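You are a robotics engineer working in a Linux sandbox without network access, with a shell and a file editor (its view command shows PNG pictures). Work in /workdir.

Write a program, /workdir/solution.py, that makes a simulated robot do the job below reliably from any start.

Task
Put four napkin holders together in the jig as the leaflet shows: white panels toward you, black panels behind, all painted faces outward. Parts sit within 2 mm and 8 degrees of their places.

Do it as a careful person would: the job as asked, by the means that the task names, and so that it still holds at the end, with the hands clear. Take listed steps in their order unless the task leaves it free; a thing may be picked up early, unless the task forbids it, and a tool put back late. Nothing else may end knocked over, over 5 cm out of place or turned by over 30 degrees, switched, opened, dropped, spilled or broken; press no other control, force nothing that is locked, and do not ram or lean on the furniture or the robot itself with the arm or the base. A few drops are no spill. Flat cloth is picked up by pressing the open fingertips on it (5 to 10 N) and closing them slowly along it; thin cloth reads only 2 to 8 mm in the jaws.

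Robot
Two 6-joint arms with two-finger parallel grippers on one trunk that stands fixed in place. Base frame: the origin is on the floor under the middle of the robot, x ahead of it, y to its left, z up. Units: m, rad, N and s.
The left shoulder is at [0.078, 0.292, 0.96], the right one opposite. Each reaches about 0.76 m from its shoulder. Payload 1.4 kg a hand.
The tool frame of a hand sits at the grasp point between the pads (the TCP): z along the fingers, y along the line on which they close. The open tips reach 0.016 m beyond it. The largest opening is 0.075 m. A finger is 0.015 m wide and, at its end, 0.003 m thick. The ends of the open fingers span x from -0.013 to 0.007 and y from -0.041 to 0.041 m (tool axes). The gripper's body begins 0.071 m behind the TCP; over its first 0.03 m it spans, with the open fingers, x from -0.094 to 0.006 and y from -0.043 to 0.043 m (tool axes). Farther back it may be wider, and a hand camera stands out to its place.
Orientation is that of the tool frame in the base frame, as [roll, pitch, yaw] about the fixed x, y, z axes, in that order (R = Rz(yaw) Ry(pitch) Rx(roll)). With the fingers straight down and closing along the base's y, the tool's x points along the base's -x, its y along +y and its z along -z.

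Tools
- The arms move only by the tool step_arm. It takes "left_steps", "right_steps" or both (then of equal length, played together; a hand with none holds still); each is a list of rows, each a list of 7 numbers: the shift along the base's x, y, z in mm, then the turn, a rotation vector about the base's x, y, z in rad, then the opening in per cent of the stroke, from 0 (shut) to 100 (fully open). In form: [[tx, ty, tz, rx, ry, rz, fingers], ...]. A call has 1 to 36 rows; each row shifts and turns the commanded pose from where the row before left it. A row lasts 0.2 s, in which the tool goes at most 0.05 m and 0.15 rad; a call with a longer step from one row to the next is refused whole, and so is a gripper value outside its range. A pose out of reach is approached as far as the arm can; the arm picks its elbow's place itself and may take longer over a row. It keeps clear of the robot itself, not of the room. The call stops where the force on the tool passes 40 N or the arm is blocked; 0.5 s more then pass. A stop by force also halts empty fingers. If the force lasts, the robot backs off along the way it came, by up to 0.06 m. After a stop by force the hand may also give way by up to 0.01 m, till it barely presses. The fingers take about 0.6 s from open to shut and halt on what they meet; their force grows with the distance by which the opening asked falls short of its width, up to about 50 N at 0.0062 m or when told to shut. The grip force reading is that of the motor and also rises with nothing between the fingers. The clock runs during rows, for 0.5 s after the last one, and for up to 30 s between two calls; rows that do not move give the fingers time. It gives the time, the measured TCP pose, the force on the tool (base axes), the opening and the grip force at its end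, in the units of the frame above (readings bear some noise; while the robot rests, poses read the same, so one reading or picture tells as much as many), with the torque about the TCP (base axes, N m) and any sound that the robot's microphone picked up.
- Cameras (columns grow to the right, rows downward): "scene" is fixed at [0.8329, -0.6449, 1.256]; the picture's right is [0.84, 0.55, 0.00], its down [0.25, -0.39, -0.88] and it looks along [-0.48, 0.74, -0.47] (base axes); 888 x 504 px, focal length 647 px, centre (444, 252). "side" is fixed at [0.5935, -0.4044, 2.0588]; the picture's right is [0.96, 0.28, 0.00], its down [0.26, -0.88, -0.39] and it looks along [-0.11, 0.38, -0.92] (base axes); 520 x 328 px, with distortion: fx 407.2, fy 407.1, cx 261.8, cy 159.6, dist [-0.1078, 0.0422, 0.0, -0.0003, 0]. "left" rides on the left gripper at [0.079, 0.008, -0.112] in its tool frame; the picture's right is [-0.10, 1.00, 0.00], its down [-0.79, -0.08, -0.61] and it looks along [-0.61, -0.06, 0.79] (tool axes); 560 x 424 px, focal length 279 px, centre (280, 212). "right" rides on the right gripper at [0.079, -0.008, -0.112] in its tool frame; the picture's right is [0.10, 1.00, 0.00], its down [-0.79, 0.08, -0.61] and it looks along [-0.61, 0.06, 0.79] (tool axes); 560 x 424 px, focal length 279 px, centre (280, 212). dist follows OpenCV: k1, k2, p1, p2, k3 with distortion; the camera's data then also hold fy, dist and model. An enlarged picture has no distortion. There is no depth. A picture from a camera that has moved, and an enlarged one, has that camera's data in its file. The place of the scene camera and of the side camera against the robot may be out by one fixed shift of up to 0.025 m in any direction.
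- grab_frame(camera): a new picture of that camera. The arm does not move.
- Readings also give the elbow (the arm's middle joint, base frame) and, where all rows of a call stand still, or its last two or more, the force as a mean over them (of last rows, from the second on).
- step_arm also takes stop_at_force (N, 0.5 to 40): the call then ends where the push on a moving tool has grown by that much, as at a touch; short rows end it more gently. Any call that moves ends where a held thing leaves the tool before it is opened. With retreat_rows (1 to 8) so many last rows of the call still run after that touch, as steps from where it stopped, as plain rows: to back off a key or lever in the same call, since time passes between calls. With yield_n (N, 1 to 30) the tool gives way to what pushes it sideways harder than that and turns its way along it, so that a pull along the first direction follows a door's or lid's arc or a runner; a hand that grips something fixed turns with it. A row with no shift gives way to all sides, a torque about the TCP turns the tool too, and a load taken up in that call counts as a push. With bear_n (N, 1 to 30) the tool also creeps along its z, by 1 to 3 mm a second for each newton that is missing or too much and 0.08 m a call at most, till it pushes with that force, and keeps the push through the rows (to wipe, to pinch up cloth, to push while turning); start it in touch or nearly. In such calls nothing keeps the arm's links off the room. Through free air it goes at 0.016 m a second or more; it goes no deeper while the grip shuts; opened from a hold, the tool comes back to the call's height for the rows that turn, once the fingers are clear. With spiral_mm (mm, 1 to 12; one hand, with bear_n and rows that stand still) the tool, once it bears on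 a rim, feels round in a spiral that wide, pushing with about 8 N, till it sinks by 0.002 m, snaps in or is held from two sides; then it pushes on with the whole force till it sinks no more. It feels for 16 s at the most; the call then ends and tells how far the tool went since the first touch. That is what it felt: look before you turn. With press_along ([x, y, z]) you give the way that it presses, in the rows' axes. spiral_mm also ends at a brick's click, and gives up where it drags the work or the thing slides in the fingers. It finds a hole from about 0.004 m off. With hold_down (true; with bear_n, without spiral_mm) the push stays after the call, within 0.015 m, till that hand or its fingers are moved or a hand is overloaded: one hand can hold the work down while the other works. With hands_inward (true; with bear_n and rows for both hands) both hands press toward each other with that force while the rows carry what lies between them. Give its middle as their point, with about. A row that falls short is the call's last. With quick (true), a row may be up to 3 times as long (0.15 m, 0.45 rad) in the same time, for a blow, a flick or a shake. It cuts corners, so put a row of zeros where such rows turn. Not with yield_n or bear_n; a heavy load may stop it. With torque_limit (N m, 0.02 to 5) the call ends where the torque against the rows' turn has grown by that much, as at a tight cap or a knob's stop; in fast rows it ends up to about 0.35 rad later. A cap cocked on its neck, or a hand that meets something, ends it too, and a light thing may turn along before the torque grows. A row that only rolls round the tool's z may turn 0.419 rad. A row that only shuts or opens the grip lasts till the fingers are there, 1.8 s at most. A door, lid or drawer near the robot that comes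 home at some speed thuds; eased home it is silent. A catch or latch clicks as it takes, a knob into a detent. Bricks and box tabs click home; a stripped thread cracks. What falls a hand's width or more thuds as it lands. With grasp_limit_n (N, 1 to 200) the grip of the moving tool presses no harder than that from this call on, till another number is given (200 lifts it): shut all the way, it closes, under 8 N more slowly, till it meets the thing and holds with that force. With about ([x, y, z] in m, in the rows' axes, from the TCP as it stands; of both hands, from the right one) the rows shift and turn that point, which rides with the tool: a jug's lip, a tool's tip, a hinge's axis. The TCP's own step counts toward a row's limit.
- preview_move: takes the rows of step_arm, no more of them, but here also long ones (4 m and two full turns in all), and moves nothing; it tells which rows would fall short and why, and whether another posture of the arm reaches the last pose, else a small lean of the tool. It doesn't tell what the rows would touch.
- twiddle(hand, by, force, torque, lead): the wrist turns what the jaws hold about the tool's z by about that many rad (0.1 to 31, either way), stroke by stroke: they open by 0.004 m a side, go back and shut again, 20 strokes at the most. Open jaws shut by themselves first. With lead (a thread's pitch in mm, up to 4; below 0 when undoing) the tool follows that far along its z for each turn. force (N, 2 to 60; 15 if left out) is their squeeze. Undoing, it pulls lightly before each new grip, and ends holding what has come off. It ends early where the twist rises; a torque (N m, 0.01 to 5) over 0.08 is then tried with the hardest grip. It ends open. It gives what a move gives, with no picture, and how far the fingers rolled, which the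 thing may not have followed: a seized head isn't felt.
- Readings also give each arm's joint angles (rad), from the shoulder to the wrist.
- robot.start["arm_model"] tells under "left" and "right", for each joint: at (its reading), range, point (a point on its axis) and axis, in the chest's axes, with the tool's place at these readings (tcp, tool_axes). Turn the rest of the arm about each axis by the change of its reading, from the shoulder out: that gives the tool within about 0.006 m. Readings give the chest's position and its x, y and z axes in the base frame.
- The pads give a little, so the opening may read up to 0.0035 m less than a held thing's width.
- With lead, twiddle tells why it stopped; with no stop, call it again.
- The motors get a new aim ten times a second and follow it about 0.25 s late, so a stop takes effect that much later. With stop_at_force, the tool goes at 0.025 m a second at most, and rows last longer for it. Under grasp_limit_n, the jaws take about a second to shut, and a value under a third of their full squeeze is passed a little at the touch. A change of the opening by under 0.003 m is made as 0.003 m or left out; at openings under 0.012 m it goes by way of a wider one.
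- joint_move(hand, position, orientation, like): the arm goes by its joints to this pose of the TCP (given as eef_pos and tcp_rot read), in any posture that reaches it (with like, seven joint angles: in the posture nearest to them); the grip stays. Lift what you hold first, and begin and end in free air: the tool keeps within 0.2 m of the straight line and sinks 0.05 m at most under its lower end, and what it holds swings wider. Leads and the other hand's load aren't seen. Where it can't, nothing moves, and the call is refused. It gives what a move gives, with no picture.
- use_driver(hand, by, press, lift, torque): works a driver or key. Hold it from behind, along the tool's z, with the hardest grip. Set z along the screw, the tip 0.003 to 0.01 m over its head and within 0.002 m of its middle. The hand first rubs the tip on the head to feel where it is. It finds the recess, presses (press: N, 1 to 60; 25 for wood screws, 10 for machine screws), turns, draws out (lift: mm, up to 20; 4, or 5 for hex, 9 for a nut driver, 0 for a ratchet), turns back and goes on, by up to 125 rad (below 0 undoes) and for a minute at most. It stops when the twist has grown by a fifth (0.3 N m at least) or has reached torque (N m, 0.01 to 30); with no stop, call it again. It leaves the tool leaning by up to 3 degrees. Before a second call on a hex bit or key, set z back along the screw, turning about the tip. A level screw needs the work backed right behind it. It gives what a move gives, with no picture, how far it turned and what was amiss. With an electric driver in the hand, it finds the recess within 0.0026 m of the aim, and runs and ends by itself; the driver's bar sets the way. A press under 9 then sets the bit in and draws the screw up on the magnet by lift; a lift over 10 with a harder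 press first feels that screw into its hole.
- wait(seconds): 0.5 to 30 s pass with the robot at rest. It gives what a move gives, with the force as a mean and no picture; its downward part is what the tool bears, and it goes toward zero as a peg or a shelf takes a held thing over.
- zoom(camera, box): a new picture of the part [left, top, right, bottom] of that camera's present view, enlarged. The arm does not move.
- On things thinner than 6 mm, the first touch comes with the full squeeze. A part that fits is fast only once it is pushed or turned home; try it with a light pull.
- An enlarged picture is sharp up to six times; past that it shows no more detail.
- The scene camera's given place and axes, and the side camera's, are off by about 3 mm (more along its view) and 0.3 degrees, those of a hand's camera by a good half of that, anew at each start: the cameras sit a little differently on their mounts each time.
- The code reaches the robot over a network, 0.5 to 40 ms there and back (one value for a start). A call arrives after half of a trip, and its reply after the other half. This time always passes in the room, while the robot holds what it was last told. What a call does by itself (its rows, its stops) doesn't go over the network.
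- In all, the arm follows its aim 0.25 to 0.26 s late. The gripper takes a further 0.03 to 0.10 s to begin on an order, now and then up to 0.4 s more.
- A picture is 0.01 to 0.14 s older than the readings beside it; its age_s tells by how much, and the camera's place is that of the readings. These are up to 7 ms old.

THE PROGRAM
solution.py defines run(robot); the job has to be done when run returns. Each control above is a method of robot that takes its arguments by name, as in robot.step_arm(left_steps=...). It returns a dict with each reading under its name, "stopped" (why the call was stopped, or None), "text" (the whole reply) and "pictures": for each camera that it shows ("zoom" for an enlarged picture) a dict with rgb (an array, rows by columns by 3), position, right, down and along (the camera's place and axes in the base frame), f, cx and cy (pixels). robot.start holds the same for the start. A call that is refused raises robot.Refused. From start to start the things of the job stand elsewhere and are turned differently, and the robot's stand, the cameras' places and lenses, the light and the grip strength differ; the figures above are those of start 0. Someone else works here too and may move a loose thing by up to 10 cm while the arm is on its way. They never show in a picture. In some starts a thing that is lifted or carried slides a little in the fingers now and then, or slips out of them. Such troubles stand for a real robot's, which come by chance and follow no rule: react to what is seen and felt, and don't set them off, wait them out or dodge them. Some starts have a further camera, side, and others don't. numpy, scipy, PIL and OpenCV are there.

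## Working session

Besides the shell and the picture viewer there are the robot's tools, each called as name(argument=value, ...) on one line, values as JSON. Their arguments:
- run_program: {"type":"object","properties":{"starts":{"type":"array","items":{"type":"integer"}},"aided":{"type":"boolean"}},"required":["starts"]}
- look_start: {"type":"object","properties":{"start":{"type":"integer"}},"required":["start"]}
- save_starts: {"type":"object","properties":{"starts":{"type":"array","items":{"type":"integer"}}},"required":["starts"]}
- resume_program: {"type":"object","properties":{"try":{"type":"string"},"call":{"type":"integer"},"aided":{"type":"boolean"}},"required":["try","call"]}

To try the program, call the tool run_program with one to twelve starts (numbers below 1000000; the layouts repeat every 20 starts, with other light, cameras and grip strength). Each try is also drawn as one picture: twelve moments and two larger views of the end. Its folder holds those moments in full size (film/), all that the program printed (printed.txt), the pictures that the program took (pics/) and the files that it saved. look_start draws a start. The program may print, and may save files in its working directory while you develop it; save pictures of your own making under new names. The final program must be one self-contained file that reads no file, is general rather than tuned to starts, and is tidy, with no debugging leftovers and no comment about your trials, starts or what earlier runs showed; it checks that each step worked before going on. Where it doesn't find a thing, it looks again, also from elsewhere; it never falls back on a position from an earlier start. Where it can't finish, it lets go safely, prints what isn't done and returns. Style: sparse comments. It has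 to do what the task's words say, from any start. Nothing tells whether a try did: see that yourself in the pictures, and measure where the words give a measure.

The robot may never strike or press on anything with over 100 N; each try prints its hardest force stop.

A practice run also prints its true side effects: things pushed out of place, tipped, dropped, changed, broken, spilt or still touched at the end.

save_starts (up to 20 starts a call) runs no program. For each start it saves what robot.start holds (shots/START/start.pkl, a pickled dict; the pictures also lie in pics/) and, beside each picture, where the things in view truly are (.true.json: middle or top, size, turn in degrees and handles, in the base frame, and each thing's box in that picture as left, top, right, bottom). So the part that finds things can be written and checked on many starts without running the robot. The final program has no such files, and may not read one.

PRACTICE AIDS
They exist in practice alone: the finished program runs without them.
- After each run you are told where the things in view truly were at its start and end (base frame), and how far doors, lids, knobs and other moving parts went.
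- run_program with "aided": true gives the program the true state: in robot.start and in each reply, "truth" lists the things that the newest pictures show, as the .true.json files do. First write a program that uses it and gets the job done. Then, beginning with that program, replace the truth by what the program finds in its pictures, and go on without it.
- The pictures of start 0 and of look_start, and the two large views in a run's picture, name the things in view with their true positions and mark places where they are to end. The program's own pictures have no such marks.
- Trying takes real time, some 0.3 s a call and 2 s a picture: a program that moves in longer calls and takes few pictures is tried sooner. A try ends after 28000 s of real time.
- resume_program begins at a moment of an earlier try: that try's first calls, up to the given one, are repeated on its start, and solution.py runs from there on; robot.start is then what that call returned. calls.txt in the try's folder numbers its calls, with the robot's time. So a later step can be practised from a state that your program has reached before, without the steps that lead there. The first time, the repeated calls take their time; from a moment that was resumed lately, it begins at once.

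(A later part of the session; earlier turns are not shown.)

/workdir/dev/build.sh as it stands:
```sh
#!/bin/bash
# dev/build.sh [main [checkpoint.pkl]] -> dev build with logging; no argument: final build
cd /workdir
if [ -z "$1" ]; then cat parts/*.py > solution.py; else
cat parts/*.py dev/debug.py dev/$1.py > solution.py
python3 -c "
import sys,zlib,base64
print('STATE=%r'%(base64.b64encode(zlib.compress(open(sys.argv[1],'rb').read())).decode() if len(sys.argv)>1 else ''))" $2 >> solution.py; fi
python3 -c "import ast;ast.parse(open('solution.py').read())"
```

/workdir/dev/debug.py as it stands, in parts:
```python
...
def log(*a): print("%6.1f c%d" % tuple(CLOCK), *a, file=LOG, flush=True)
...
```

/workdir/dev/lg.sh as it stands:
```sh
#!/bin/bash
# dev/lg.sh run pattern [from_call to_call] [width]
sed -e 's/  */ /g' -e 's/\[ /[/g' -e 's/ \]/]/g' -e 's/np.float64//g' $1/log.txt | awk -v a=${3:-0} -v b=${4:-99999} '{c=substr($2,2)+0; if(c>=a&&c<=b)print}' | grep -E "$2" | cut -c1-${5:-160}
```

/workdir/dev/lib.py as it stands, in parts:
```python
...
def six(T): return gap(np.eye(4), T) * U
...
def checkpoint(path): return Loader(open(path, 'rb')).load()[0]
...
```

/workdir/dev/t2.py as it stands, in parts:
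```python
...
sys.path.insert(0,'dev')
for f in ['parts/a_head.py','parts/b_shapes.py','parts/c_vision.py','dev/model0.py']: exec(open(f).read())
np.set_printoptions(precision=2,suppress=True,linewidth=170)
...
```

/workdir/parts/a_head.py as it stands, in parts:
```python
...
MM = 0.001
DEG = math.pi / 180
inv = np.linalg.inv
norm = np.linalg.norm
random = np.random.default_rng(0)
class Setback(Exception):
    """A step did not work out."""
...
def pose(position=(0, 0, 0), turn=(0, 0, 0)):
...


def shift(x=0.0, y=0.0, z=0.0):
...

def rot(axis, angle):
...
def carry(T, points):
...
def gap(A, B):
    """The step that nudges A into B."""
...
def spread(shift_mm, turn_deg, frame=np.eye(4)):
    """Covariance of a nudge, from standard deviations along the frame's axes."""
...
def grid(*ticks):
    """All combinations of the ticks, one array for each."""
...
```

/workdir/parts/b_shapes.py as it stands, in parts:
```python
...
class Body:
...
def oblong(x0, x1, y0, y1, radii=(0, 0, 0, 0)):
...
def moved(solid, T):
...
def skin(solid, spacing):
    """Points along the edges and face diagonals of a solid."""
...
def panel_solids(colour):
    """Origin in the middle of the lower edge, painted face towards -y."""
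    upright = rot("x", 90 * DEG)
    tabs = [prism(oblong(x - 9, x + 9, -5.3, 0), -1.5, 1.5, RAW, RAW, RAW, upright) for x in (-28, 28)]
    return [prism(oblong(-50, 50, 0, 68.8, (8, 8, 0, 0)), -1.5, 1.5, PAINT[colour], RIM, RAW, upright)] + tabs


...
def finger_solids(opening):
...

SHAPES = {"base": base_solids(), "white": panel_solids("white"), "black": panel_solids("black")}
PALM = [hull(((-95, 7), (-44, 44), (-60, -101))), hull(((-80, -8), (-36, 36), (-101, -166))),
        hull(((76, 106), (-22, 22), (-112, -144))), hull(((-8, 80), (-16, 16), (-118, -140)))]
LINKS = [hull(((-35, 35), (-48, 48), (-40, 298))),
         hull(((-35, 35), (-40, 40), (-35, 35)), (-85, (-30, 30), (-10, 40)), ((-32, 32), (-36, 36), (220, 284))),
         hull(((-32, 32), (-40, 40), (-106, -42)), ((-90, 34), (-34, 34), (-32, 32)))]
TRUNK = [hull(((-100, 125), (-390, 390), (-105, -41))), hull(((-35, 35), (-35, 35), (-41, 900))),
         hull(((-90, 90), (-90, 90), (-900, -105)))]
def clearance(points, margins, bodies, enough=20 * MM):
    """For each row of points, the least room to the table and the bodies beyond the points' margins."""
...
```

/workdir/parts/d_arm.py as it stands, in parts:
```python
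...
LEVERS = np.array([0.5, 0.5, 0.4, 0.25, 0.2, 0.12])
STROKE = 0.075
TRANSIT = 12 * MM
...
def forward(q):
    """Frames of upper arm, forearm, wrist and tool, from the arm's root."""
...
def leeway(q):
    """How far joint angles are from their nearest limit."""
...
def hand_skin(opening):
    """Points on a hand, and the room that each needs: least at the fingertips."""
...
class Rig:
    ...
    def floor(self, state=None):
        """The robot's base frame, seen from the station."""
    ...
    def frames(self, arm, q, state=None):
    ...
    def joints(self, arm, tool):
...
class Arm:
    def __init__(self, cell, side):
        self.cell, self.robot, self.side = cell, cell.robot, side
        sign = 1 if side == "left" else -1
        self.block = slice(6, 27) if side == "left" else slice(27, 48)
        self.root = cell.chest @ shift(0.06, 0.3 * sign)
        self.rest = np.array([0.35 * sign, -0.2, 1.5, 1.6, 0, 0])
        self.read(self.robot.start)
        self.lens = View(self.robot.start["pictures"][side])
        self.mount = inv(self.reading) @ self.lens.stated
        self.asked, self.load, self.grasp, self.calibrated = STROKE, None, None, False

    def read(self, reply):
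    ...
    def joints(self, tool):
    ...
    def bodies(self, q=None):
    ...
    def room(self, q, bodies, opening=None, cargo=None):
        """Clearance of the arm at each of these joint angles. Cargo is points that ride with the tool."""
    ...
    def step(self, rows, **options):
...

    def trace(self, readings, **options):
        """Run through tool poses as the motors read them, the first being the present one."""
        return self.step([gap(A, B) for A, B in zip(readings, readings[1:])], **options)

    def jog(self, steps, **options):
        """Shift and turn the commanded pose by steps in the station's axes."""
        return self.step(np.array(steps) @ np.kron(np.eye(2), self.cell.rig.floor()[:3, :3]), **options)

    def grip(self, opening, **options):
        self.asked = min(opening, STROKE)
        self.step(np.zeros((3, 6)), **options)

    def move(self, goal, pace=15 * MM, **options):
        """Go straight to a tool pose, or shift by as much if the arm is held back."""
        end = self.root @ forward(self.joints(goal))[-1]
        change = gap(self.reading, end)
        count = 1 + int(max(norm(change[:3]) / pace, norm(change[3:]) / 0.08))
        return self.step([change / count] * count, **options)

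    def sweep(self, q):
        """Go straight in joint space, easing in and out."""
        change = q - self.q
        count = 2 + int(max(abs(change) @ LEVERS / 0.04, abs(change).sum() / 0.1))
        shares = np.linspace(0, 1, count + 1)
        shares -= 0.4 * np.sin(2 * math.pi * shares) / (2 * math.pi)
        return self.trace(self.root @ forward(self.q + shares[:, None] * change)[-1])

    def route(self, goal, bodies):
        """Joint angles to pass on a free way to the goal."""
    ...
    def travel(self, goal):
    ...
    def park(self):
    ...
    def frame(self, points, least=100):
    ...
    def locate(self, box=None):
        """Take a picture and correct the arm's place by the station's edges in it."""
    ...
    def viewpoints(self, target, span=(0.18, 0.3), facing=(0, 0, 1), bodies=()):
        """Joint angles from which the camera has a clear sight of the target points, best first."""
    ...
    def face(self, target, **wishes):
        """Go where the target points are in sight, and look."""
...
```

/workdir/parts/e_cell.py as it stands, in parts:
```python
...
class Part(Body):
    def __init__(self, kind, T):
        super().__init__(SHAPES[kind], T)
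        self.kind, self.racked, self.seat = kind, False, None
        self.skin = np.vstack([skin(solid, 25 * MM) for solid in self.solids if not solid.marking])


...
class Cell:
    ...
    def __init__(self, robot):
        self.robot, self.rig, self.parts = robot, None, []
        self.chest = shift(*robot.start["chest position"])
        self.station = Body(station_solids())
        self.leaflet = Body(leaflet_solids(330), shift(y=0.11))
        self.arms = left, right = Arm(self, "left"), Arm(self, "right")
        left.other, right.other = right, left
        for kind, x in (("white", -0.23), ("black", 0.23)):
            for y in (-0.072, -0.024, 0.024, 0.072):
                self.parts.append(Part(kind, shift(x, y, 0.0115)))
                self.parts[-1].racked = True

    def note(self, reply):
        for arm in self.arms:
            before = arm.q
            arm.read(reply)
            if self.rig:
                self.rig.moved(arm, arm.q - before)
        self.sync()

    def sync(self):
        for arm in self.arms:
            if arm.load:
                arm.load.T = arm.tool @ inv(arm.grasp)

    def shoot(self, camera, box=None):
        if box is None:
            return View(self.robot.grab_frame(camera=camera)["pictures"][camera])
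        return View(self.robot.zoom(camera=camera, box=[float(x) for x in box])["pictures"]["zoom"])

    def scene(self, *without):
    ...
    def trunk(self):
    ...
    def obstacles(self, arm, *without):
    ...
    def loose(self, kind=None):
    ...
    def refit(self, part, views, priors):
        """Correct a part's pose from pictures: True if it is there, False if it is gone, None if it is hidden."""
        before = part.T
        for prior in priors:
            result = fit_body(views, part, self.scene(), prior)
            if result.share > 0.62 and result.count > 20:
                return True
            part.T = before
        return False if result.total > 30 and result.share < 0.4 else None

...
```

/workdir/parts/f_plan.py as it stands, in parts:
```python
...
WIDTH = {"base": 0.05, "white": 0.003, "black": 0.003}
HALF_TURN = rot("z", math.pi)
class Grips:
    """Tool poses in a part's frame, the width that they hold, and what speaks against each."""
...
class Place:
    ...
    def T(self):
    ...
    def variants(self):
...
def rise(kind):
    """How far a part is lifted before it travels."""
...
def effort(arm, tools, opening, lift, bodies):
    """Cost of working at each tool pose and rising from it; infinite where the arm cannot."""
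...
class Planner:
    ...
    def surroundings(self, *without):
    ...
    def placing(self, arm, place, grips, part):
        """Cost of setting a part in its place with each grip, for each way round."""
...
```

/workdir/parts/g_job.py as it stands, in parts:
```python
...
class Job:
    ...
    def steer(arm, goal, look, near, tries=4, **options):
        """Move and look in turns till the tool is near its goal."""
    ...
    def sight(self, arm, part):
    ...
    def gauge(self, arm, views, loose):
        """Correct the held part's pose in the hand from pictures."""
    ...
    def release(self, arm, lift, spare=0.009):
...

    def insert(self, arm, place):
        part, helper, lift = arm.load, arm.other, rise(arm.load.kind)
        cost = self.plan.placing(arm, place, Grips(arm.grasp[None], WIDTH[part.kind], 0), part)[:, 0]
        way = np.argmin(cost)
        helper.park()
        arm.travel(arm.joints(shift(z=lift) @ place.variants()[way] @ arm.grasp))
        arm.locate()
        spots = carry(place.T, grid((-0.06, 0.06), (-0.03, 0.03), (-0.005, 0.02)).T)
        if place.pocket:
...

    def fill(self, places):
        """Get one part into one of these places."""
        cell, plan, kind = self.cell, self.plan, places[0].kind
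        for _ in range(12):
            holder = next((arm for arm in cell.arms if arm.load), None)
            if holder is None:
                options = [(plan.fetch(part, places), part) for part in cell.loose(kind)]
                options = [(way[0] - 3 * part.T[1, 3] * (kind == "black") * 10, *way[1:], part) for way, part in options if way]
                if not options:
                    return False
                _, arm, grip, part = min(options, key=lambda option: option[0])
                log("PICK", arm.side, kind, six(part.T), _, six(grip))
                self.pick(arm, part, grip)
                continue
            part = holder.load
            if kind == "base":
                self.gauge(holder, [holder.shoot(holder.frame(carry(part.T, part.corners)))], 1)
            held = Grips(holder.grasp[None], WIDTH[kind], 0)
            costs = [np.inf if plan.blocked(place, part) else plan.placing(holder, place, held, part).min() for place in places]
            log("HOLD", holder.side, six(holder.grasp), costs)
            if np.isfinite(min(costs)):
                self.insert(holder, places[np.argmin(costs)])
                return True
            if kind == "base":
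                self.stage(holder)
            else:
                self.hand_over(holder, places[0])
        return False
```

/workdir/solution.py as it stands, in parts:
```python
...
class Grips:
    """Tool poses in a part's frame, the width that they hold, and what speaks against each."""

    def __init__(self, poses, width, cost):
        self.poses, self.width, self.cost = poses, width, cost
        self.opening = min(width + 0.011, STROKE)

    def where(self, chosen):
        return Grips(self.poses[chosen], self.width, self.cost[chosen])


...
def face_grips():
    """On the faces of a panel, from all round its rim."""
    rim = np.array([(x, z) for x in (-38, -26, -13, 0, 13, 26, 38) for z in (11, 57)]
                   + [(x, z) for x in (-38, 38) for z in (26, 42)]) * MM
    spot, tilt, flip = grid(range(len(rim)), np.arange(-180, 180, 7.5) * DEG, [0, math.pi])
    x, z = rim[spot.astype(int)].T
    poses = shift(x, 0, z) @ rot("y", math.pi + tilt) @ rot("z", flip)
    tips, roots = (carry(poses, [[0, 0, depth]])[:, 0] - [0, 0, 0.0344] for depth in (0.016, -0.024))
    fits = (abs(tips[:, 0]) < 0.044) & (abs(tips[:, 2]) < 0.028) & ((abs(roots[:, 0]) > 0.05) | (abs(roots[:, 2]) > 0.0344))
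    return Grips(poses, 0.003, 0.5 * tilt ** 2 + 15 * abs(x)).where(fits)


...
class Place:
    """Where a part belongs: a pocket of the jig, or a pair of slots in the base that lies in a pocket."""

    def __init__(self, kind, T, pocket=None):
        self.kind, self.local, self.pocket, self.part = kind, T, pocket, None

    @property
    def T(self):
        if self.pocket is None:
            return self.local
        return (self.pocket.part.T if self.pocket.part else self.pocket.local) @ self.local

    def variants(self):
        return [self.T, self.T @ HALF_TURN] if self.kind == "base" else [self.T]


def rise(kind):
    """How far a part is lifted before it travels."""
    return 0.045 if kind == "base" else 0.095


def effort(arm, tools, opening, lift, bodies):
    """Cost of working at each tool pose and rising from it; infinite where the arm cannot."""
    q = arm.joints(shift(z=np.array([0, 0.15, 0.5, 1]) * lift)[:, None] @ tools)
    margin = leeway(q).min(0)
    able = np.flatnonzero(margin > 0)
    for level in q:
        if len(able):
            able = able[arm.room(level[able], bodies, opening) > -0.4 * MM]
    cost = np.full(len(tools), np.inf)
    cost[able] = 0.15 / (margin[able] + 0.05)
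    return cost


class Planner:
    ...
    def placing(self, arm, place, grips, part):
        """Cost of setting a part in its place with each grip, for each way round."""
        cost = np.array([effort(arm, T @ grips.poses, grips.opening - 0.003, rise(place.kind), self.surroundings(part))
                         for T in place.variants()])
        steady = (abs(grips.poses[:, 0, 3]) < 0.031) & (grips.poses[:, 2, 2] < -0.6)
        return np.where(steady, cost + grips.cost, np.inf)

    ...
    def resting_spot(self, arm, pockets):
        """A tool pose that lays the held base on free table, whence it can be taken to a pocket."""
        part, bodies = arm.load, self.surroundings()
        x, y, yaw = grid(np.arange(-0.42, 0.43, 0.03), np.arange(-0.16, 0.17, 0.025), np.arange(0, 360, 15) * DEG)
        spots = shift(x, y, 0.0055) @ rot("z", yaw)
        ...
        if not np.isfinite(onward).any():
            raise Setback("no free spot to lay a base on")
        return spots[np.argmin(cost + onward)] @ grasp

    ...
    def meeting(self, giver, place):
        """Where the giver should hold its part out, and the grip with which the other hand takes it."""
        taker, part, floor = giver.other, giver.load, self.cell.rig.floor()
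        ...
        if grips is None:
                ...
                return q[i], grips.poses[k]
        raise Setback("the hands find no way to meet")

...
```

```bash
cd /workdir && python3 - <<'EOF'
p='parts/b_shapes.py'; s=open(p).read()
s=s.replace("oblong(x - 9, x + 9, -5.3, 0), -1.5, 1.5,","oblong(x - 9, x + 9, -5.1, 0), -1.45, 1.45,").replace("oblong(-50, 50, 0, 68.8, (8, 8, 0, 0)), -1.5, 1.5,","oblong(-50, 50, 0, 68.9, (8, 8, 0, 0)), -1.45, 1.45,")
open(p,'w').write(s)
p='parts/d_arm.py'; s=open(p).read()
a=s.index('    def trace(self'); b=s.index('    def sweep(self')
s=s[:a]+'''    def grip(self, opening, **options):
        self.asked = min(opening, STROKE)
        self.step(np.zeros((3, 6)), **options)

    def follow(self, tools, pace, **options):
        """Shift and turn the commanded pose as from each of these tool poses to the next."""
        readings, rows = self.root @ forward(self.joints(np.array(tools)))[-1], []
        for change in map(gap, readings, readings[1:]):
            count = 1 + int(max(norm(change[:3]) / pace, norm(change[3:]) / min(12 * pace, 0.08)))
            rows += [change / count] * count
        return self.step(rows, **options)

    def move(self, goal, pace=15 * MM, **options):
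        return self.follow([self.tool, goal], pace, **options)

'''+s[b:]
s=s.replace('''        return self.trace(self.root @ forward(self.q + shares[:, None] * change)[-1])''','''        readings = self.root @ forward(self.q + shares[:, None] * change)[-1]
        return self.step(list(map(gap, readings, readings[1:])))''')
open(p,'w').write(s)
p='parts/e_cell.py'; s=open(p).read()
s=s.replace('''            if result.share > 0.62 and result.count > 20:''','''            if result.share > (0.6 if part.kind == "base" else 0.45) and result.count > 20:''')
s=s.replace("result.total > 30 and result.share < 0.4 else","result.total > 30 and result.share < 0.33 else")
open(p,'w').write(s)
p='parts/g_job.py'; s=open(p).read()
a=s.index('    def insert(self'); b=s.index('    def fill(self')
s=s[:a]+'''    def lay_in(self, arm, home, look):
        """Dip one corner of a base into its pocket, slide it against the walls and lay it flat."""
        part, grasp = arm.load, arm.grasp
        signs = np.array([(1, 1, 0), (1, -1, 0), (-1, 1, 0), (-1, -1, 0)])
        corners = shift(*(signs * [0.05, 0.025, 0] - [0, 0, 0.0055]).T)
        dips = home @ corners @ rot("x", -5 * DEG * signs[:, 1]) @ rot("y", 2.5 * DEG * signs[:, 0]) @ inv(corners)
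        cost = effort(arm, shift(z=0.006) @ dips @ grasp, 0.05, 0.01, self.plan.surroundings(part))
        k = np.argmin(cost + random.uniform(0, 0.2, 4))
        outward = home[:3, :3] @ signs[k]

        def tool(T, out, up):
            return shift(*(out * outward + [0, 0, up]) * MM) @ T @ arm.grasp

        self.steer(arm, lambda: tool(dips[k], -2.5, 7), look, 1.3 * MM)
        arm.follow([arm.tool, tool(dips[k], -2.5, 0), tool(dips[k], 3, 0), tool(home, 3, -3), tool(home, 0, -3)], 1.5 * MM)
        return 3 * MM

    def slot_in(self, arm, place, look):
        """Lower a panel's tabs into their slots; if they land beside them, slide them across."""
        def tool(offset):
            return shift(*offset) @ place.T @ arm.grasp

        self.steer(arm, lambda: tool([0, 0, 0.0068]), look, 0.8 * MM, 5)
        arm.follow([arm.tool, shift(z=place.T[2, 3] - arm.load.T[2, 3] - 0.003) @ arm.tool], 1.5 * MM)
        look()
        error = (place.T - arm.load.T)[:3, 3]
        if error[2] < -2 * MM:
            across = error * [1, 1, 0] * (1 + 2.5 * MM / norm(error[:2]))
            arm.follow([arm.tool, shift(*across) @ arm.tool, shift(*error[:2]) @ arm.tool], 0.7 * MM)
        return 3 * MM

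    def insert(self, arm, place):
        part, helper, lift = arm.load, arm.other, rise(arm.load.kind)
        cost = self.plan.placing(arm, place, Grips(arm.grasp[None], WIDTH[part.kind], 0), part)[:, 0]
        way = np.argmin(cost)
        helper.park()
        arm.travel(arm.joints(shift(z=lift) @ place.variants()[way] @ arm.grasp))
        arm.locate()
        spots = carry(place.T, grid((-0.06, 0.06), (-0.03, 0.03), (-0.005, 0.02)).T)
        if place.pocket:
            arm.move(shift(z=0.03) @ place.T @ arm.grasp)
            helper.face(carry(place.T, [[x, 0, 0.002] for x in (-0.04, 0, 0.04)]), span=(0.16, 0.24),
                        facing=np.array([0, -0.82, 0.57]), bodies=arm.bodies(arm.joints(place.T @ arm.grasp)))

        def look(loose=0):
            views = [arm.locate(arm.frame(spots, 260))]
            if place.pocket:
                views.append(helper.locate(helper.frame(np.vstack([spots, carry(part.T, part.corners)]))))
                self.cell.refit(place.pocket.part, views, [spread((0.3, 0.3, 0.1), (0.1, 0.1, 0.3))])
            self.gauge(arm, views, loose)
            log("   LOOK err", gap(place.variants()[way], part.T) * U)

        look(1)
        for _ in range(8):
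            self.steer(arm, lambda: shift(z=0.013) @ place.variants()[way] @ arm.grasp, look, 3 * MM)
            press = self.slot_in(arm, place, look) if place.pocket else self.lay_in(arm, place.variants()[way], look)
            look()
            high = carry(inv(place.variants()[way]) @ part.T, grid((-0.045, 0.045), (-0.02, 0.02), 0).T)[:, 2]
            log("   SEAT", high * 1e3)
            if (high.mean() if place.pocket else high.max()) < 1.3 * MM:
                break
            arm.follow([arm.tool, shift(z=press + 0.01) @ arm.tool], 5 * MM)
            look()
        self.release(arm, 0.045)
        self.sight(arm, part)
        part.T = part.T @ (HALF_TURN if way else np.eye(4))
        log("   FINAL err", gap(place.T, part.T) * U)
        place.part, part.seat = part, place

'''+s[b:]
open(p,'w').write(s)
EOF
dev/build.sh main_t runs/012_start18/k0257.pkl
```

```text
(no output)
```

resume_program(try="012_start18", call=257)

```text
start 18: the program ran to its end; ended at 630 s after 229 calls; force stops 0; side effects: nh front0 is still touched; picture: runs/014_start18/film.png
truly, at the start (base frame, m): white panel middle [0.393, -0.07, 0.783], turned -90.0 degrees; white panel middle [0.441, -0.07, 0.783], turned -90.0 degrees; white panel middle [0.489, -0.07, 0.783], turned -90.0 degrees; white panel middle [0.537, -0.07, 0.783], turned -90.0 degrees; white base middle [0.419, 0.075, 0.758], turned -88.0 degrees; white base middle [0.623, -0.012, 0.743], turned -46.0 degrees; black panel middle [0.392, -0.53, 0.783], turned -90.0 degrees; black panel middle [0.44, -0.53, 0.783], turned -90.0 degrees; black panel middle [0.488, -0.53, 0.783], turned -90.0 degrees; black panel middle [0.536, -0.53, 0.783], turned -90.0 degrees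; white base middle [0.394, -0.76, 0.751], turned -106.0 degrees; white base middle [0.499, -0.385, 0.759], turned 121.0 degrees
truly, at the end (base frame, m): white panel middle [0.492, -0.236, 0.821], turned -90.0 degrees; white panel middle [0.441, -0.07, 0.783], turned -90.0 degrees; white panel middle [0.489, -0.07, 0.783], turned -90.0 degrees; white panel middle [0.537, -0.07, 0.783], turned -90.0 degrees; white base middle [0.42, -0.236, 0.757], turned -89.0 degrees; white base middle [0.511, -0.235, 0.755], turned -90.0 degrees; black panel middle [0.392, -0.53, 0.783], turned -90.0 degrees; black panel middle [0.44, -0.53, 0.783], turned -90.0 degrees; black panel middle [0.531, -0.363, 0.789], turned 90.0 degrees; black panel middle [0.532, -0.235, 0.789], turned 90.0 degrees; white base middle [0.51, -0.363, 0.755], turned -90.0 degrees; white base middle [0.419, -0.364, 0.755], turned 90.0 degrees; leaflet middle [0.742, -0.298, 0.873], turned -94.0 degrees
SETBACK the left hand has no view of it
cpu 42
```

```bash
cd /workdir; dev/lg.sh runs/014_start18 "LOOK|SEAT|FINAL|INSERT|PICK|HOLD| r [0-9]+ cmd" 262 330 125 | cut -d' ' -f2-; dev/lg.sh runs/014_start18 "SEAT|FINAL|INSERT|PICK|HOLD|STOP" 330 999 125
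```

```text
405.1 c262 r 5 cmd [-0.3 2.6 -64.3 0.7 0. -0.1] got [0.3 1.7 -64.3 1.5 -0. -0.1] F [0. 1. 0.] open 3.2 
418.8 c267 LOOK err [-0.87 0. 29.87 0.61 0.05 -0.23]
420.8 c268 r 2 cmd [0.8 0.7 -17. -0.6 -0.1 0.2] got [0.3 -0.1 -15.1 -0.5 0.1 -0.] F [-0. 2. 0.] open 3.2 
420.8 c270 LOOK err [-0.86 -0.15 14.68 0.14 0.02 -0.29]
422.3 c271 r 1 cmd [0.8 0.3 -7.9 -0.2 -0. 0.3] got [0.3 0.5 -8.6 -0.4 -0. 0.3] F [-1. -5. -0.] open 3.2 
422.3 c273 LOOK err [-0.91 -0.13 6.51 -0.21 -0.16 0.22]
423.8 c274 r 1 cmd [1.1 -0.1 0.3 0.2 0.2 -0.2] got [1.3 0.2 -0.2 0.1 0.2 -0.1] F [-1. 3. -0.] open 3.2 
423.8 c276 LOOK err [-0.6 -0.45 5.58 -0.23 0.04 0.25]
425.2 c277 r 1 cmd [0.6 0.2 1.3 0.2 -0. -0.3] got [0.1 0.4 0.5 0.4 -0. 0.] F [0. 4. 0.] open 3.2 
425.2 c279 LOOK err [-0.46 0.23 5.95 0.15 -0.02 0.21]
426.7 c280 r 1 cmd [0.5 -0.1 0.8 -0.1 0. -0.2] got [0.2 -0.3 0. -0.2 -0. -0.4] F [-1. 1. -1.] open 3.2 
426.7 c282 LOOK err [-0.48 -0.31 6.09 -0.07 -0.04 -0.13]
428.1 c283 r 1 cmd [0.5 0.2 0.7 0.1 0. 0.1] got [0.7 1.1 1.4 0.1 0. 0.] F [-1. -1. -1.] open 3.2 
428.1 c285 LOOK err [0.45 1.66 7.78 0.08 -0. -0.34]
431.0 c286 r 8 cmd [0. 0.1 -10.9 -0. 0. 0.] got [0. 0.3 -4.2 0.1 0.4 -0.2] F [1. 3. 10.] open 3.2 
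431.0 c288 LOOK err [1.69 2.14 5.12 0.11 -0.14 -0.6]
434.7 c289 r 12 cmd [-1.7 -2.1 -0. 0. 0. -0.] got [-1.6 -0.9 -0.2 0.5 0. -0.1] F [1. -3. 7.] open 3.2 
434.7 c291 LOOK err [1.59 2.27 5.25 0.67 -0.23 -0.84]
434.7 c291 SEAT [5.67 5.19 5.31 4.84]
436.6 c292 r 3 cmd [-0. -0.1 13.1 0. -0. -0.] got [0.6 -1.8 6.7 -0.6 0.1 -0.] F [0. 0. -1.] open 3.2 
436.6 c294 LOOK err [1.25 -0.92 11.01 -0.1 -0.26 -0.92]
438.1 c295 r 1 cmd [-1.1 0.8 2. 0.1 0.3 0.9] got [-0.5 2.2 3.5 0.3 0. 1.1] F [-0. -4. -0.] open 3.2 
438.1 c297 LOOK err [1.24 1.85 14.12 0.23 -0.22 0.15]
439.6 c298 r 1 cmd [-1. -1.6 -7.4 -0.2 0.2 -0.2] got [-0.2 -1.4 -7.2 -0.2 -0.1 0.] F [0. -0. 0.] open 3.2 
439.6 c300 LOOK err [1.17 0.17 7.14 0.15 -0.22 0.34]
441.1 c301 r 1 cmd [-0.9 -0. -0.4 -0.1 0.2 -0.3] got [-0.7 0.6 -0.4 -0.2 0.1 0.] F [1. 4. -1.] open 3.2 
441.1 c303 LOOK err [0.82 0.63 5.7 -0.08 -0.15 0.44]
442.5 c304 r 1 cmd [-0.6 -0.7 1.1 0.1 0.2 -0.4] got [-1. -1.2 -0.7 0.2 0.1 -0.4] F [-0. 3. -1.] open 3.2 
442.5 c306 LOOK err [0.03 -0.07 4.96 0.1 0.11 -0.22]
444.0 c307 r 1 cmd [-0.2 0.1 1.9 -0.1 -0.1 0.2] got [-0. -0.4 1.1 -0. 0.1 -0.] F [-1. 1. -0.] open 3.2 
444.0 c309 LOOK err [0. -0.38 6.19 0.15 0.03 -0.16]
445.5 c310 r 1 cmd [-0. 0.5 0.6 -0.2 -0. 0.2] got [-0.6 1.6 2.1 -0.1 -0. 0.1] F [-1. -2. 1.] open 3.2 
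445.5 c312 LOOK err [-0.58 1.62 8.94 0.03 -0.03 -0.24]
448.6 c313 r 9 cmd [0. 0.1 -12. -0. 0. 0.] got [0.5 -1.1 -9.2 -0.2 -0.1 -0.] F [1. 0. 4.] open 3.2 
448.6 c315 LOOK err [-0.4 0.07 -0.01 -0.17 -0.08 -0.34]
448.6 c317 LOOK err [-0.27 0.16 0.04 -0.15 -0. -0.39]
448.6 c317 SEAT [-0.01 0.09 -0.02 0.09]
451.3 c318 r 3 cmd [0. 0. 0. 0. 0. 0.] got [-0.8 -0.5 -1.3 -0. -0. 0.] F [1. 1. 0.] open 12.2 
453.1 c319 r 6 cmd [0.8 0.1 46.6 0. -0. -0.] got [0.6 2.4 45. -0.1 -0. -0.1] F [0. -1. -1.] open 12.2 
453.1 c321 FINAL err [-1.06 0.27 -1.02 -2. 0.27 -0.13]
453.1 c321 PICK right black [230. 24. 11.5 0. 0. 0.] 2.189344759088252 [0. 0. 57. 0. 172.5 0.]
453.1 c321 PICK right black 
468.5 c324 r 3 cmd [0. 0. 0. 0. 0. 0.] got [-0.2 -0.7 0. -0. -0. 0.1] F [1. 3. -0.] open 23.2 
479.1 c326 r 48 cmd [293.6 -51.2 45.8 -43.3 -33.6 -172.4] got [291.7 -44.1 46.4 -47.5 -0.3 -173.4] F [-2. -3. -1.] open 23.2
480.7 c329 r 4 cmd [4.7 1. -56.4 -0.2 -0.3 -0.4] got [4.5 -1.8 -56.8 -0.1 -0.3 -0.5] F [1. 1. 1.] open 23.2 
 489.1 c338 HOLD right [0.62 0. 56.49 0. 172.19 -0.] [(1.4007502599961577)]
 489.1 c338 INSERT right black
 537.1 c374 SEAT [5.46 4.82 5.39 4.75]
 554.1 c404 SEAT [5.1 5.42 5.06 5.38]
 569.7 c431 SEAT [5.08 5.82 5.05 5.79]
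 581.6 c457 SEAT [0.53 0.47 0.56 0.49]
 585.7 c461 FINAL err [-0.43 -0.1 0.68 -0.71 -0.07 0.03]
 585.7 c461 PICK right white [-230. -72. 11.5 0. 0. 0.] 0.8417558868447494 [0. 0. 57. -178.46 -0. 23.49]
 585.7 c461 PICK right white 
 623.2 c482 HOLD right [-0.22 0. 55.89 -178.45 -0. 23.59] [(0.4850155163310815)]
 623.2 c482 INSERT right white
```

```bash
cd /workdir && dev/lg.sh runs/014_start18 "." 482 999 150 | tail -8; cat > dev/t_view.py <<'EOF'
exec(open('dev/lib.py').read())
job=checkpoint('runs/014_start18/k0482.pkl'); cell=job.cell; L,R=cell.arms; L.q=L.rest
for place in job.slots[2:]:
    R.q=R.joints(shift(z=.03)@place.T@R.grasp); cell.sync(); t=time.time()
    vs=list(itertools.islice(L.viewpoints(carry(place.T, [[x, 0, 0.002] for x in (-0.04, 0, 0.04)]), span=(0.16, 0.24),facing=np.array([0, -0.82, 0.57]), bodies=R.bodies(R.joints(place.T @ R.grasp))),3))
    print(six(place.T)[:2],len(vs),[((cell.rig.frames(L,q)[-1]@L.mount-place.T)[:3,3]*1e3).round() for q in vs],time.time()-t)
    for q in vs:
        try: t=time.time(); print('   ',len(L.route(q,cell.obstacles(L))),time.time()-t)
        except Setback as e: print('   ',e)
EOF
python3 dev/t_view.py
```

```text
 623.2 c482 r 6 cmd [-0.9 -0.5 78.5 0.2 0. 0.2] got [-3.3 -0.8 76.7 -0.1 -0.1 0.2] F [-0. 0. -1.] open 2.1 
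 623.2 c482 HOLD right [-0.22 0. 55.89 -178.45 -0. 23.59] [(0.4850155163310815)]
 623.2 c482 CHECKPOINT
 623.2 c482 INSERT right white
 627.4 c483 r 18 cmd [168.8 98.4 6.8 -0. -0.2 -0.2] got [166.7 99.6 9.1 0.9 -0.1 0.1] F [1. -4. -0.] open 2.1 
 628.3 c484 r 2 cmd [0.5 -0.8 -2.1 -0.7 0.2 -0.4] got [0.7 0. -2.8 -1. 0.2 -0.4] F [-0. -2. 0.] open 2.1 
 628.3 c485 cam r485 0.97 158 [-1.19 -0.19 0.94 0.04 0.11 0.11] o357
 630.0 c486 r 5 cmd [1.5 0.4 -65.9 0.3 -0.2 -0.1] got [3.2 0.5 -64.6 0.6 0.1 -0.1] F [-0. -0. 2.] open 2.1 
[-64.49  25.38] 3 [array([ -23., -226.,  118.]), array([ -37., -239.,   85.]), array([ -22., -242.,  116.])] 0.06437563896179199
    2 0.28734731674194336
    2 0.3752577304840088
    2 0.09208822250366211
[63.39 25.34] 3 [array([ -44., -254.,   99.]), array([ -49., -243.,  172.]), array([ -78., -249.,   72.])] 0.036005496978759766
    1 0.010658979415893555
    1 0.011163473129272461
    1 0.011259794235229492
[-64.31 -25.58] 0 [] 0.06043124198913574
[ 64.36 -25.98] 3 [array([ -39., -214.,   68.]), array([ -82., -227.,   64.]), array([-102., -242.,  107.])] 0.038573503494262695
    2 1.1829235553741455
    2 1.4140775203704834
    1 0.01028752326965332
[-63.71 -65.45] 0 [] 0.0630652904510498
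[ 64.34 -65.98] 3 [array([-122., -201.,   46.]), array([-203., -173.,  140.]), array([-178., -106.,  242.])] 0.05019354820251465
    3 1.0163190364837646
    1 0.0077991485595703125
    1 0.007764577865600586
```

```bash
cd /workdir && cat > parts/f_plan.py <<'EOF'

# ---------------------------------------------------------------- choosing grips

HALF_TURN = rot("z", math.pi)
REGRIP = 20.0
TABLE_EDGE = -0.195


class Grips:
    """Tool poses in a part's frame, the width that they hold, and what speaks against each."""

    def __init__(self, poses, width, cost):
        self.poses, self.width, self.cost = poses, width, cost + np.zeros(len(poses))
        self.opening = min(width + 0.011, STROKE)

    def where(self, chosen):
        return Grips(self.poses[chosen], self.width, self.cost[chosen])

    def best(self, extra, count):
        """The cheapest few, once this is added to their cost."""
        total = self.cost + extra
        return Grips(self.poses, self.width, total).where(np.argsort(total)[:min(count, np.isfinite(total).sum())])


def edge_grips(top, width, depth, places):
    """Across a lying part whose upper face has the frame top, with the fingertips this deep."""
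    along, tilt, cant, flip = grid(np.array(places) * MM, np.arange(-52, 53, 6.5) * DEG,
                                   np.array([0, 9, -9, 18, -18]) * DEG, [0, math.pi])
    height = -depth + 6.3 * MM * abs(np.sin(tilt)) - 0.44 * width * abs(np.sin(cant))
    poses = shift(along, 0, height) @ rot("x", cant) @ rot("z", flip) @ rot("y", math.pi + tilt) @ shift(z=-0.016)
    return Grips(top @ poses, width, tilt ** 2 + 20 * abs(along) + 8 * abs(cant))


def face_grips():
    """On the faces of a panel, from all round its rim."""
    rim = np.array([(x, z) for x in (-38, -26, -13, 0, 13, 26, 38) for z in (11, 57)]
                   + [(x, z) for x in (-38, 38) for z in (26, 42)]) * MM
    spot, tilt, flip = grid(range(len(rim)), np.arange(-180, 180, 7.5) * DEG, [0, math.pi])
    x, z = rim[spot.astype(int)].T
    poses = shift(x, 0, z) @ rot("y", math.pi + tilt) @ rot("z", flip)
    tips, roots = (abs(carry(poses, [[0, 0, depth]])[:, 0] - [0, 0, 0.0344]) for depth in (0.016, -0.024))
    fits = (tips[:, 0] < 0.044) & (tips[:, 2] < 0.028) & ((roots[:, 0] > 0.05) | (roots[:, 2] > 0.0344))
    return Grips(poses, 0.003, 0.5 * tilt ** 2 + 15 * abs(x)).where(fits)


GRIPS = {"base": [edge_grips(top, 0.05, 0.0047, [0, 4, -4, 15, -15, 28, -28, 36, -36, 42, -42]) for top in FACES["base"]],
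         "white": [face_grips()] + [edge_grips(top, 0.069, 0.0027, [0, 6, -6]) for top in FACES["white"]]}
GRIPS["black"] = GRIPS["white"]


class Place:
    """Where a part belongs: a pocket of the jig, or a pair of slots in the base that lies in a pocket."""

    def __init__(self, name, kind, T, pocket=None):
        self.name, self.kind, self.local, self.pocket, self.part = name, kind, T, pocket, None

    @property
    def T(self):
        if self.pocket is None:
            return self.local
        return (self.pocket.part.T if self.pocket.part else self.pocket.local) @ self.local

    def variants(self):
        return [self.T, self.T @ HALF_TURN] if self.kind == "base" else [self.T]


def rise(kind):
    """How far a part is lifted before it travels."""
    return 0.045 if kind == "base" else 0.095


def effort(arm, tools, opening, lift, bodies):
    """Cost of working at each tool pose and rising from it; infinite where the arm cannot."""
    q = arm.joints(shift(z=np.array([0, 0.15, 0.5, 1]) * lift)[:, None] @ tools)
    margin = leeway(q).min(0)
    able = np.flatnonzero(margin > 0)
    for level in q:
        if len(able):
            able = able[arm.room(level[able], bodies, opening) > -0.4 * MM]
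    cost = np.full(len(tools), np.inf)
    cost[able] = 0.15 / (margin[able] + 0.05)
    return cost


def apart(held, grips):
    """The room that each grip leaves to a hand that holds the part, also on its way in."""
    first = Body(finger_solids(min(held.width + 0.021, STROKE)) + PALM, shift(z=1) @ held.poses[0])
    points, margins = hand_skin(min(grips.width + 0.023, STROKE))
    tools = shift(z=1) @ grips.poses
    return np.min([clearance(carry(tools @ shift(z=-back), points), margins + 4 * MM, [first])
                   for back in (0, 0.02, 0.045)], axis=0)


class Planner:
    def __init__(self, cell):
        self.cell = cell

    def surroundings(self, *without):
        return self.cell.scene(*without) + [self.cell.trunk()]

    def picking(self, arm, part, grips):
        return effort(arm, part.T @ grips.poses, grips.opening, rise(part.kind), self.surroundings(part))

    def placing(self, arm, part, grips, place):
        """Cost of setting a part in its place with each grip, for each way round."""
        cost = np.full((len(place.variants()), len(grips.poses)), np.inf)
        steady = (abs(grips.poses[:, 0, 3]) < 0.031) & (grips.poses[:, 2, 2] < -0.6) & (abs(grips.poses[:, 1, 1]) > 0.9)
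        for row, T in zip(cost, place.variants()):
            row[steady] = effort(arm, T @ grips.poses[steady], grips.opening - 0.003, rise(part.kind), self.surroundings(part))
        return cost

    def setters(self, arm, part, place, count):
        """The best grips with which this arm can set a part in its place."""
        grips = GRIPS[part.kind][0]
        return grips.best(self.placing(arm, part, grips, place).min(0), count)

    @staticmethod
    def covers(part, place):
        """Whether a loose part is in the way of a place."""
        column = np.vstack([carry(shift(z=z) @ place.T, SKINS[place.kind]) for z in (0, 0.006, 0.012)])
        return clearance(column[None], 0, [part])[0] < 3 * MM

    def open_places(self, part, places):
        others = [other for other in self.cell.loose() if other is not part]
        return [place for place in places if not any(self.covers(other, place) for other in others)]

    def onward(self, arm, part, grips, places):
        """Cost of getting a part from each grip of this arm into one of the places."""
        if part.kind == "base" and grips.poses[0, 2, 2] < 0:
            cost = np.full(len(grips.poses), REGRIP)
        else:
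            own = any(len(self.setters(arm, part, place, 1).poses) for place in places)
            cost = np.full(len(grips.poses), (2 if own else 3) * REGRIP)
            for place in places:
                final = self.setters(arm.other, part, place, 6)
                for k in range(len(final.poses)):
                    spare = apart(final.where([k]), grips)
                    cost = np.minimum(cost, np.where(spare > 3 * MM, REGRIP + final.cost[k] - 100 * spare + 2, np.inf))
        for place in self.open_places(part, places):
            cost = np.minimum(cost, self.placing(arm, part, grips, place).min(0))
        return cost

    def fetch(self, part, places):
        """The cheapest way to pick a part up, as an arm and a grip, or None."""
        options = []
        for arm, grips in itertools.product(self.cell.arms, GRIPS[part.kind]):
            grips = grips.best(self.picking(arm, part, grips), 400)
            if len(grips.poses):
                whim = random.uniform(0, 1.5 * part.failures + 1e-9, len(grips.poses))
                options.append((arm, grips.best(self.onward(arm, part, grips, places) + whim, 1)))
        return min(options, key=lambda option: option[1].cost[0], default=None)

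    def resting_spot(self, arm, pockets):
        """A tool pose that lays the held base on free table, whence it can be taken to a pocket."""
        part, bodies = arm.load, self.surroundings()
        x, y, yaw = grid(np.arange(-0.42, 0.43, 0.03), np.arange(-0.16, 0.17, 0.025), np.arange(0, 360, 15) * DEG)
        spots = shift(x, y, 0.0055) @ rot("z", yaw)
        rim = carry(spots, part.skin * [1, 1, 0] + [0, 0, 0.004])
        spots = spots[(rim[..., 1].min(1) > TABLE_EDGE) & (clearance(rim, 0, bodies) > 9 * MM)]
        closing = arm.grasp[:3, 1] * np.sign(arm.grasp[1, 1])
        grasp = rot("x", -math.atan2(closing[2], closing[1])) @ arm.grasp
        lowest = carry(grasp, np.vstack([hand_skin(0.061)[0], arm.cargo]))[:, 2].min()
        grasp = shift(z=-0.005 - lowest) @ grasp
        cost = effort(arm, spots @ grasp, 0.061, 0.045, bodies)
        spots, cost = spots[np.isfinite(cost)], cost[np.isfinite(cost)]
        onward = np.full(len(spots), np.inf)
        for taker, pocket in itertools.product(self.cell.arms, pockets):
            grips = self.setters(taker, part, pocket, 4)
            for grip, extra in zip(grips.poses, grips.cost):
                onward = np.minimum(onward, effort(taker, spots @ grip, grips.opening + 0.008, 0.045, bodies) + extra)
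        if not np.isfinite(onward).any():
            raise Setback("no free spot to lay a base on")
        return spots[np.argmin(cost + onward)] @ grasp

    def meeting(self, giver, places):
        """Where the giver should hold its part out, and the grip with which the other hand takes it."""
        taker, part, bodies = giver.other, giver.load, self.surroundings()
        grips = GRIPS[part.kind][0]
        spare = apart(Grips(giver.grasp[None], giver.width, 0), grips)
        grips = grips.best(np.where(spare > 0, -100 * spare, np.inf), 600)
        grips = grips.best(self.onward(taker, part, grips, places), 600)
        ways = shift(z=np.array([0, -0.05]))
        for count in (30, 60, 60, 150, 600):
            chosen = grips.where(grips.cost < grips.cost[:1] + REGRIP / 2) if count < 600 else grips
            chosen = chosen.best(random.uniform(0, count / 100, len(chosen.cost)), count)
            poses = shift(*carry(self.cell.rig.floor(), random.uniform((0.28, -0.2, 0.88), (0.52, 0.2, 1.05), (20000, 3))).T)
            poses[:, :3, :3] = Rotation.random(len(poses), random).as_matrix()
            poses = poses[poses[:, 1, 3] > TABLE_EDGE + 0.05]
            q = giver.joints(poses @ giver.grasp @ ways[:, None])
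            keep = np.flatnonzero(leeway(q).min(0) > 0.15)[:60000 // count]
            poses, own, q = poses[keep], leeway(q[:, keep]).min(0), q[0, keep]
            reach = taker.joints(poses[:, None] @ chosen.poses @ ways[:, None, None])
            other = leeway(reach).min(0)
            cost = (0.3 / own + abs(q - giver.q) @ LEVERS + 6 * poses[:, 2, 3])[:, None] + chosen.cost
            cost = np.where(other > 0.1, cost + 0.3 / np.maximum(other, 0.1), np.inf)
            for i, k in zip(*np.unravel_index(np.argsort(cost, axis=None)[:min(150, np.isfinite(cost).sum())], cost.shape)):
                if (giver.room(q[i, None], bodies, cargo=giver.cargo)[0] > TRANSIT
                        and taker.room(reach[:, i, k], bodies + giver.bodies(q[i])[1:]).min() > 1.5 * TRANSIT):
                    return q[i], chosen.where([k])
        raise Setback("the hands find no way to meet")

    def touches(self, part):
        """Tool poses that put the shut fingertips on a lying part where it is borne from below."""
        top = part.T @ max(FACES[part.kind], key=lambda face: (part.T @ face)[2, 2])
        half = abs(carry(inv(top) @ part.T, part.solids[0].corners)).max(0)
        spots = grid(np.linspace(-1, 1, 9), np.linspace(-1, 1, 5), 0).T * half
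        gaps = clearance(carry(top, spots - [0, 0, half[2]])[:, None], 0, self.surroundings(part))
        borne = spots[gaps < gaps.min() + 1.5 * MM]
        count = 4000
        spots = borne[random.integers(len(borne), size=count)] * (1 - 0.007 / half) * random.uniform(size=(count, 1)) ** 0.5
        heading, roll = random.uniform(-math.pi, math.pi, (2, count))
        tilt = random.uniform(0, 62 * DEG, count)
        tools = rot("z", heading) @ rot("y", math.pi - tilt) @ rot("z", roll)
        tips = carry(tools, grid((-0.0055, 0.0055), (-0.003, 0.003), 0.016).T)
        low = tips[..., 2].min(1, keepdims=True)
        weight = np.exp((low - tips[..., 2]) / MM)
        tools[:, :3, 3] = carry(top, spots) - np.einsum("nk,nkc->nc", weight / weight.sum(1, keepdims=True), tips)
        return Grips(tools, 0, tilt ** 2 + 20 * norm(spots, axis=1)), top, half[2]

    def coaxing(self, part, places):
        """How to drag a part to where it can be gripped: the arm, the tool's pose on it and the part's new pose."""
        touches, top, thickness = self.touches(part)
        bodies, start = self.surroundings(part), part.T
        level = shift(*top[:2, 3], thickness) @ rot("z", math.atan2(top[1, 0], top[0, 0])) @ inv(top) @ start
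        drop = level[2, 3] - start[2, 3]
        heading, length = grid(np.arange(0, 360, 15) * DEG, [0.02, 0.04, 0.07, 0.1, 0.14, 0.19, 0.25])
        slides = np.c_[length * np.cos(heading), length * np.sin(heading), 0 * length]
        outline = carry(start, part.skin) + [0, 0, 1.5 * MM]
        swept = (outline + (slides[:, None] * np.linspace(0, 1, 20)[:, None])[:, :, None]).reshape(len(slides), -1, 3)
        landed = carry(level, part.skin) + slides[:, None] + [0, 0, 0.004]
        free = ((clearance(swept, 0, bodies) > min(clearance(outline[None], 0, bodies)[0], 1 * MM) - 1 * MM)
                & (clearance(landed, 0, bodies) > 3 * MM) & (landed[..., 1].min(1) > TABLE_EDGE))
        reach = [(arm, touches.best(effort(arm, shift(z=0.002) @ touches.poses, 0, 0.03, bodies), 60)) for arm in self.cell.arms]
        options = []
        for slide, (arm, tools) in itertools.product(slides[free], reach):
            for share in (1, 0.66, 0.33):
                lowered = shift(*slide * share + [0, 0, 0.002 + drop * (share == 1)]) @ tools.poses
                tools = tools.best(effort(arm, lowered, 0, 0.03, bodies) / 3, 60)
            if len(tools.poses):
                part.T = shift(*slide) @ level
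                cost = min((grips.cost + self.picking(hand, part, grips)).min()
                           for hand in self.cell.arms for grips in GRIPS[part.kind])
                far = min(norm((self.cell.rig.floor() @ hand.root - part.T)[:2, 3]) for hand in self.cell.arms)
                cost = min(cost, 30 + 40 * far) + 0.3 * tools.cost[0] + 6 * norm(slide) + random.uniform(0, 0.1 + part.failures)
                options.append((cost, arm, tools.poses[0], part.T))
        part.T = start
        return min(options, key=lambda option: option[0])[1:] if options else None
EOF
python3 - <<'EOF'
p='parts/b_shapes.py'; s=open(p).read()
s=s.replace('''"black": panel_solids("black")}
''','''"black": panel_solids("black")}
SKINS = {kind: np.vstack([skin(solid, 25 * MM) for solid in solids if not solid.marking]) for kind, solids in SHAPES.items()}
# The middles of the painted and the raw face, z outward.
FACES = {"base": [np.eye(4), shift(z=-0.0055) @ rot("x", math.pi)],
         "white": [shift(0, side * 0.00145, 0.0345) @ rot("x", -side * 90 * DEG) for side in (-1, 1)]}
FACES["black"] = FACES["white"]
''')
open(p,'w').write(s)
p='parts/e_cell.py'; s=open(p).read()
s=s.replace('''        self.kind, self.racked, self.seat = kind, False, None
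        self.skin = np.vstack([skin(solid, 25 * MM) for solid in self.solids if not solid.marking])
''','''        self.kind, self.skin = kind, SKINS[kind]
        self.racked, self.seat, self.failures = False, None, 0
''')
s=s.replace('''                self.rig.moved(arm, arm.q - before)
        self.sync()
''','''                self.rig.moved(arm, arm.q - before)
        self.sync()
        for arm in self.arms:
            if arm.load and arm.opening < 1 * MM:
                part, arm.load = arm.load, None
                self.lose(part)

    def lose(self, part):
        self.parts.remove(part)
        self.last_seen = part.T[:3, 3]
        raise Setback(f"a {part.kind} part is no longer where it was")
''')
s=s.replace('''        self.chest = shift(*robot.start["chest position"])
''','''        self.chest, self.last_seen = shift(*robot.start["chest position"]), None
''')
open(p,'w').write(s)
p='parts/d_arm.py'; s=open(p).read()
s=s.replace("        self.asked, self.load, self.grasp, self.calibrated = STROKE, None, None, False\n","        self.asked, self.calibrated = STROKE, False\n        self.load = self.grasp = self.width = None\n")
a=s.index("    def jog(self"); b=s.index("    def grip(self") if s.index("    def grip(self")>a else None
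print(a,b) if False else None
EOF
grep -n "def jog\|def trace\|def grip" parts/d_arm.py
```

```text
176:    def grip(self, opening, **options):Traceback (most recent call last):
  File "<stdin>", line 37, in <module>
ValueError: substring not found
```

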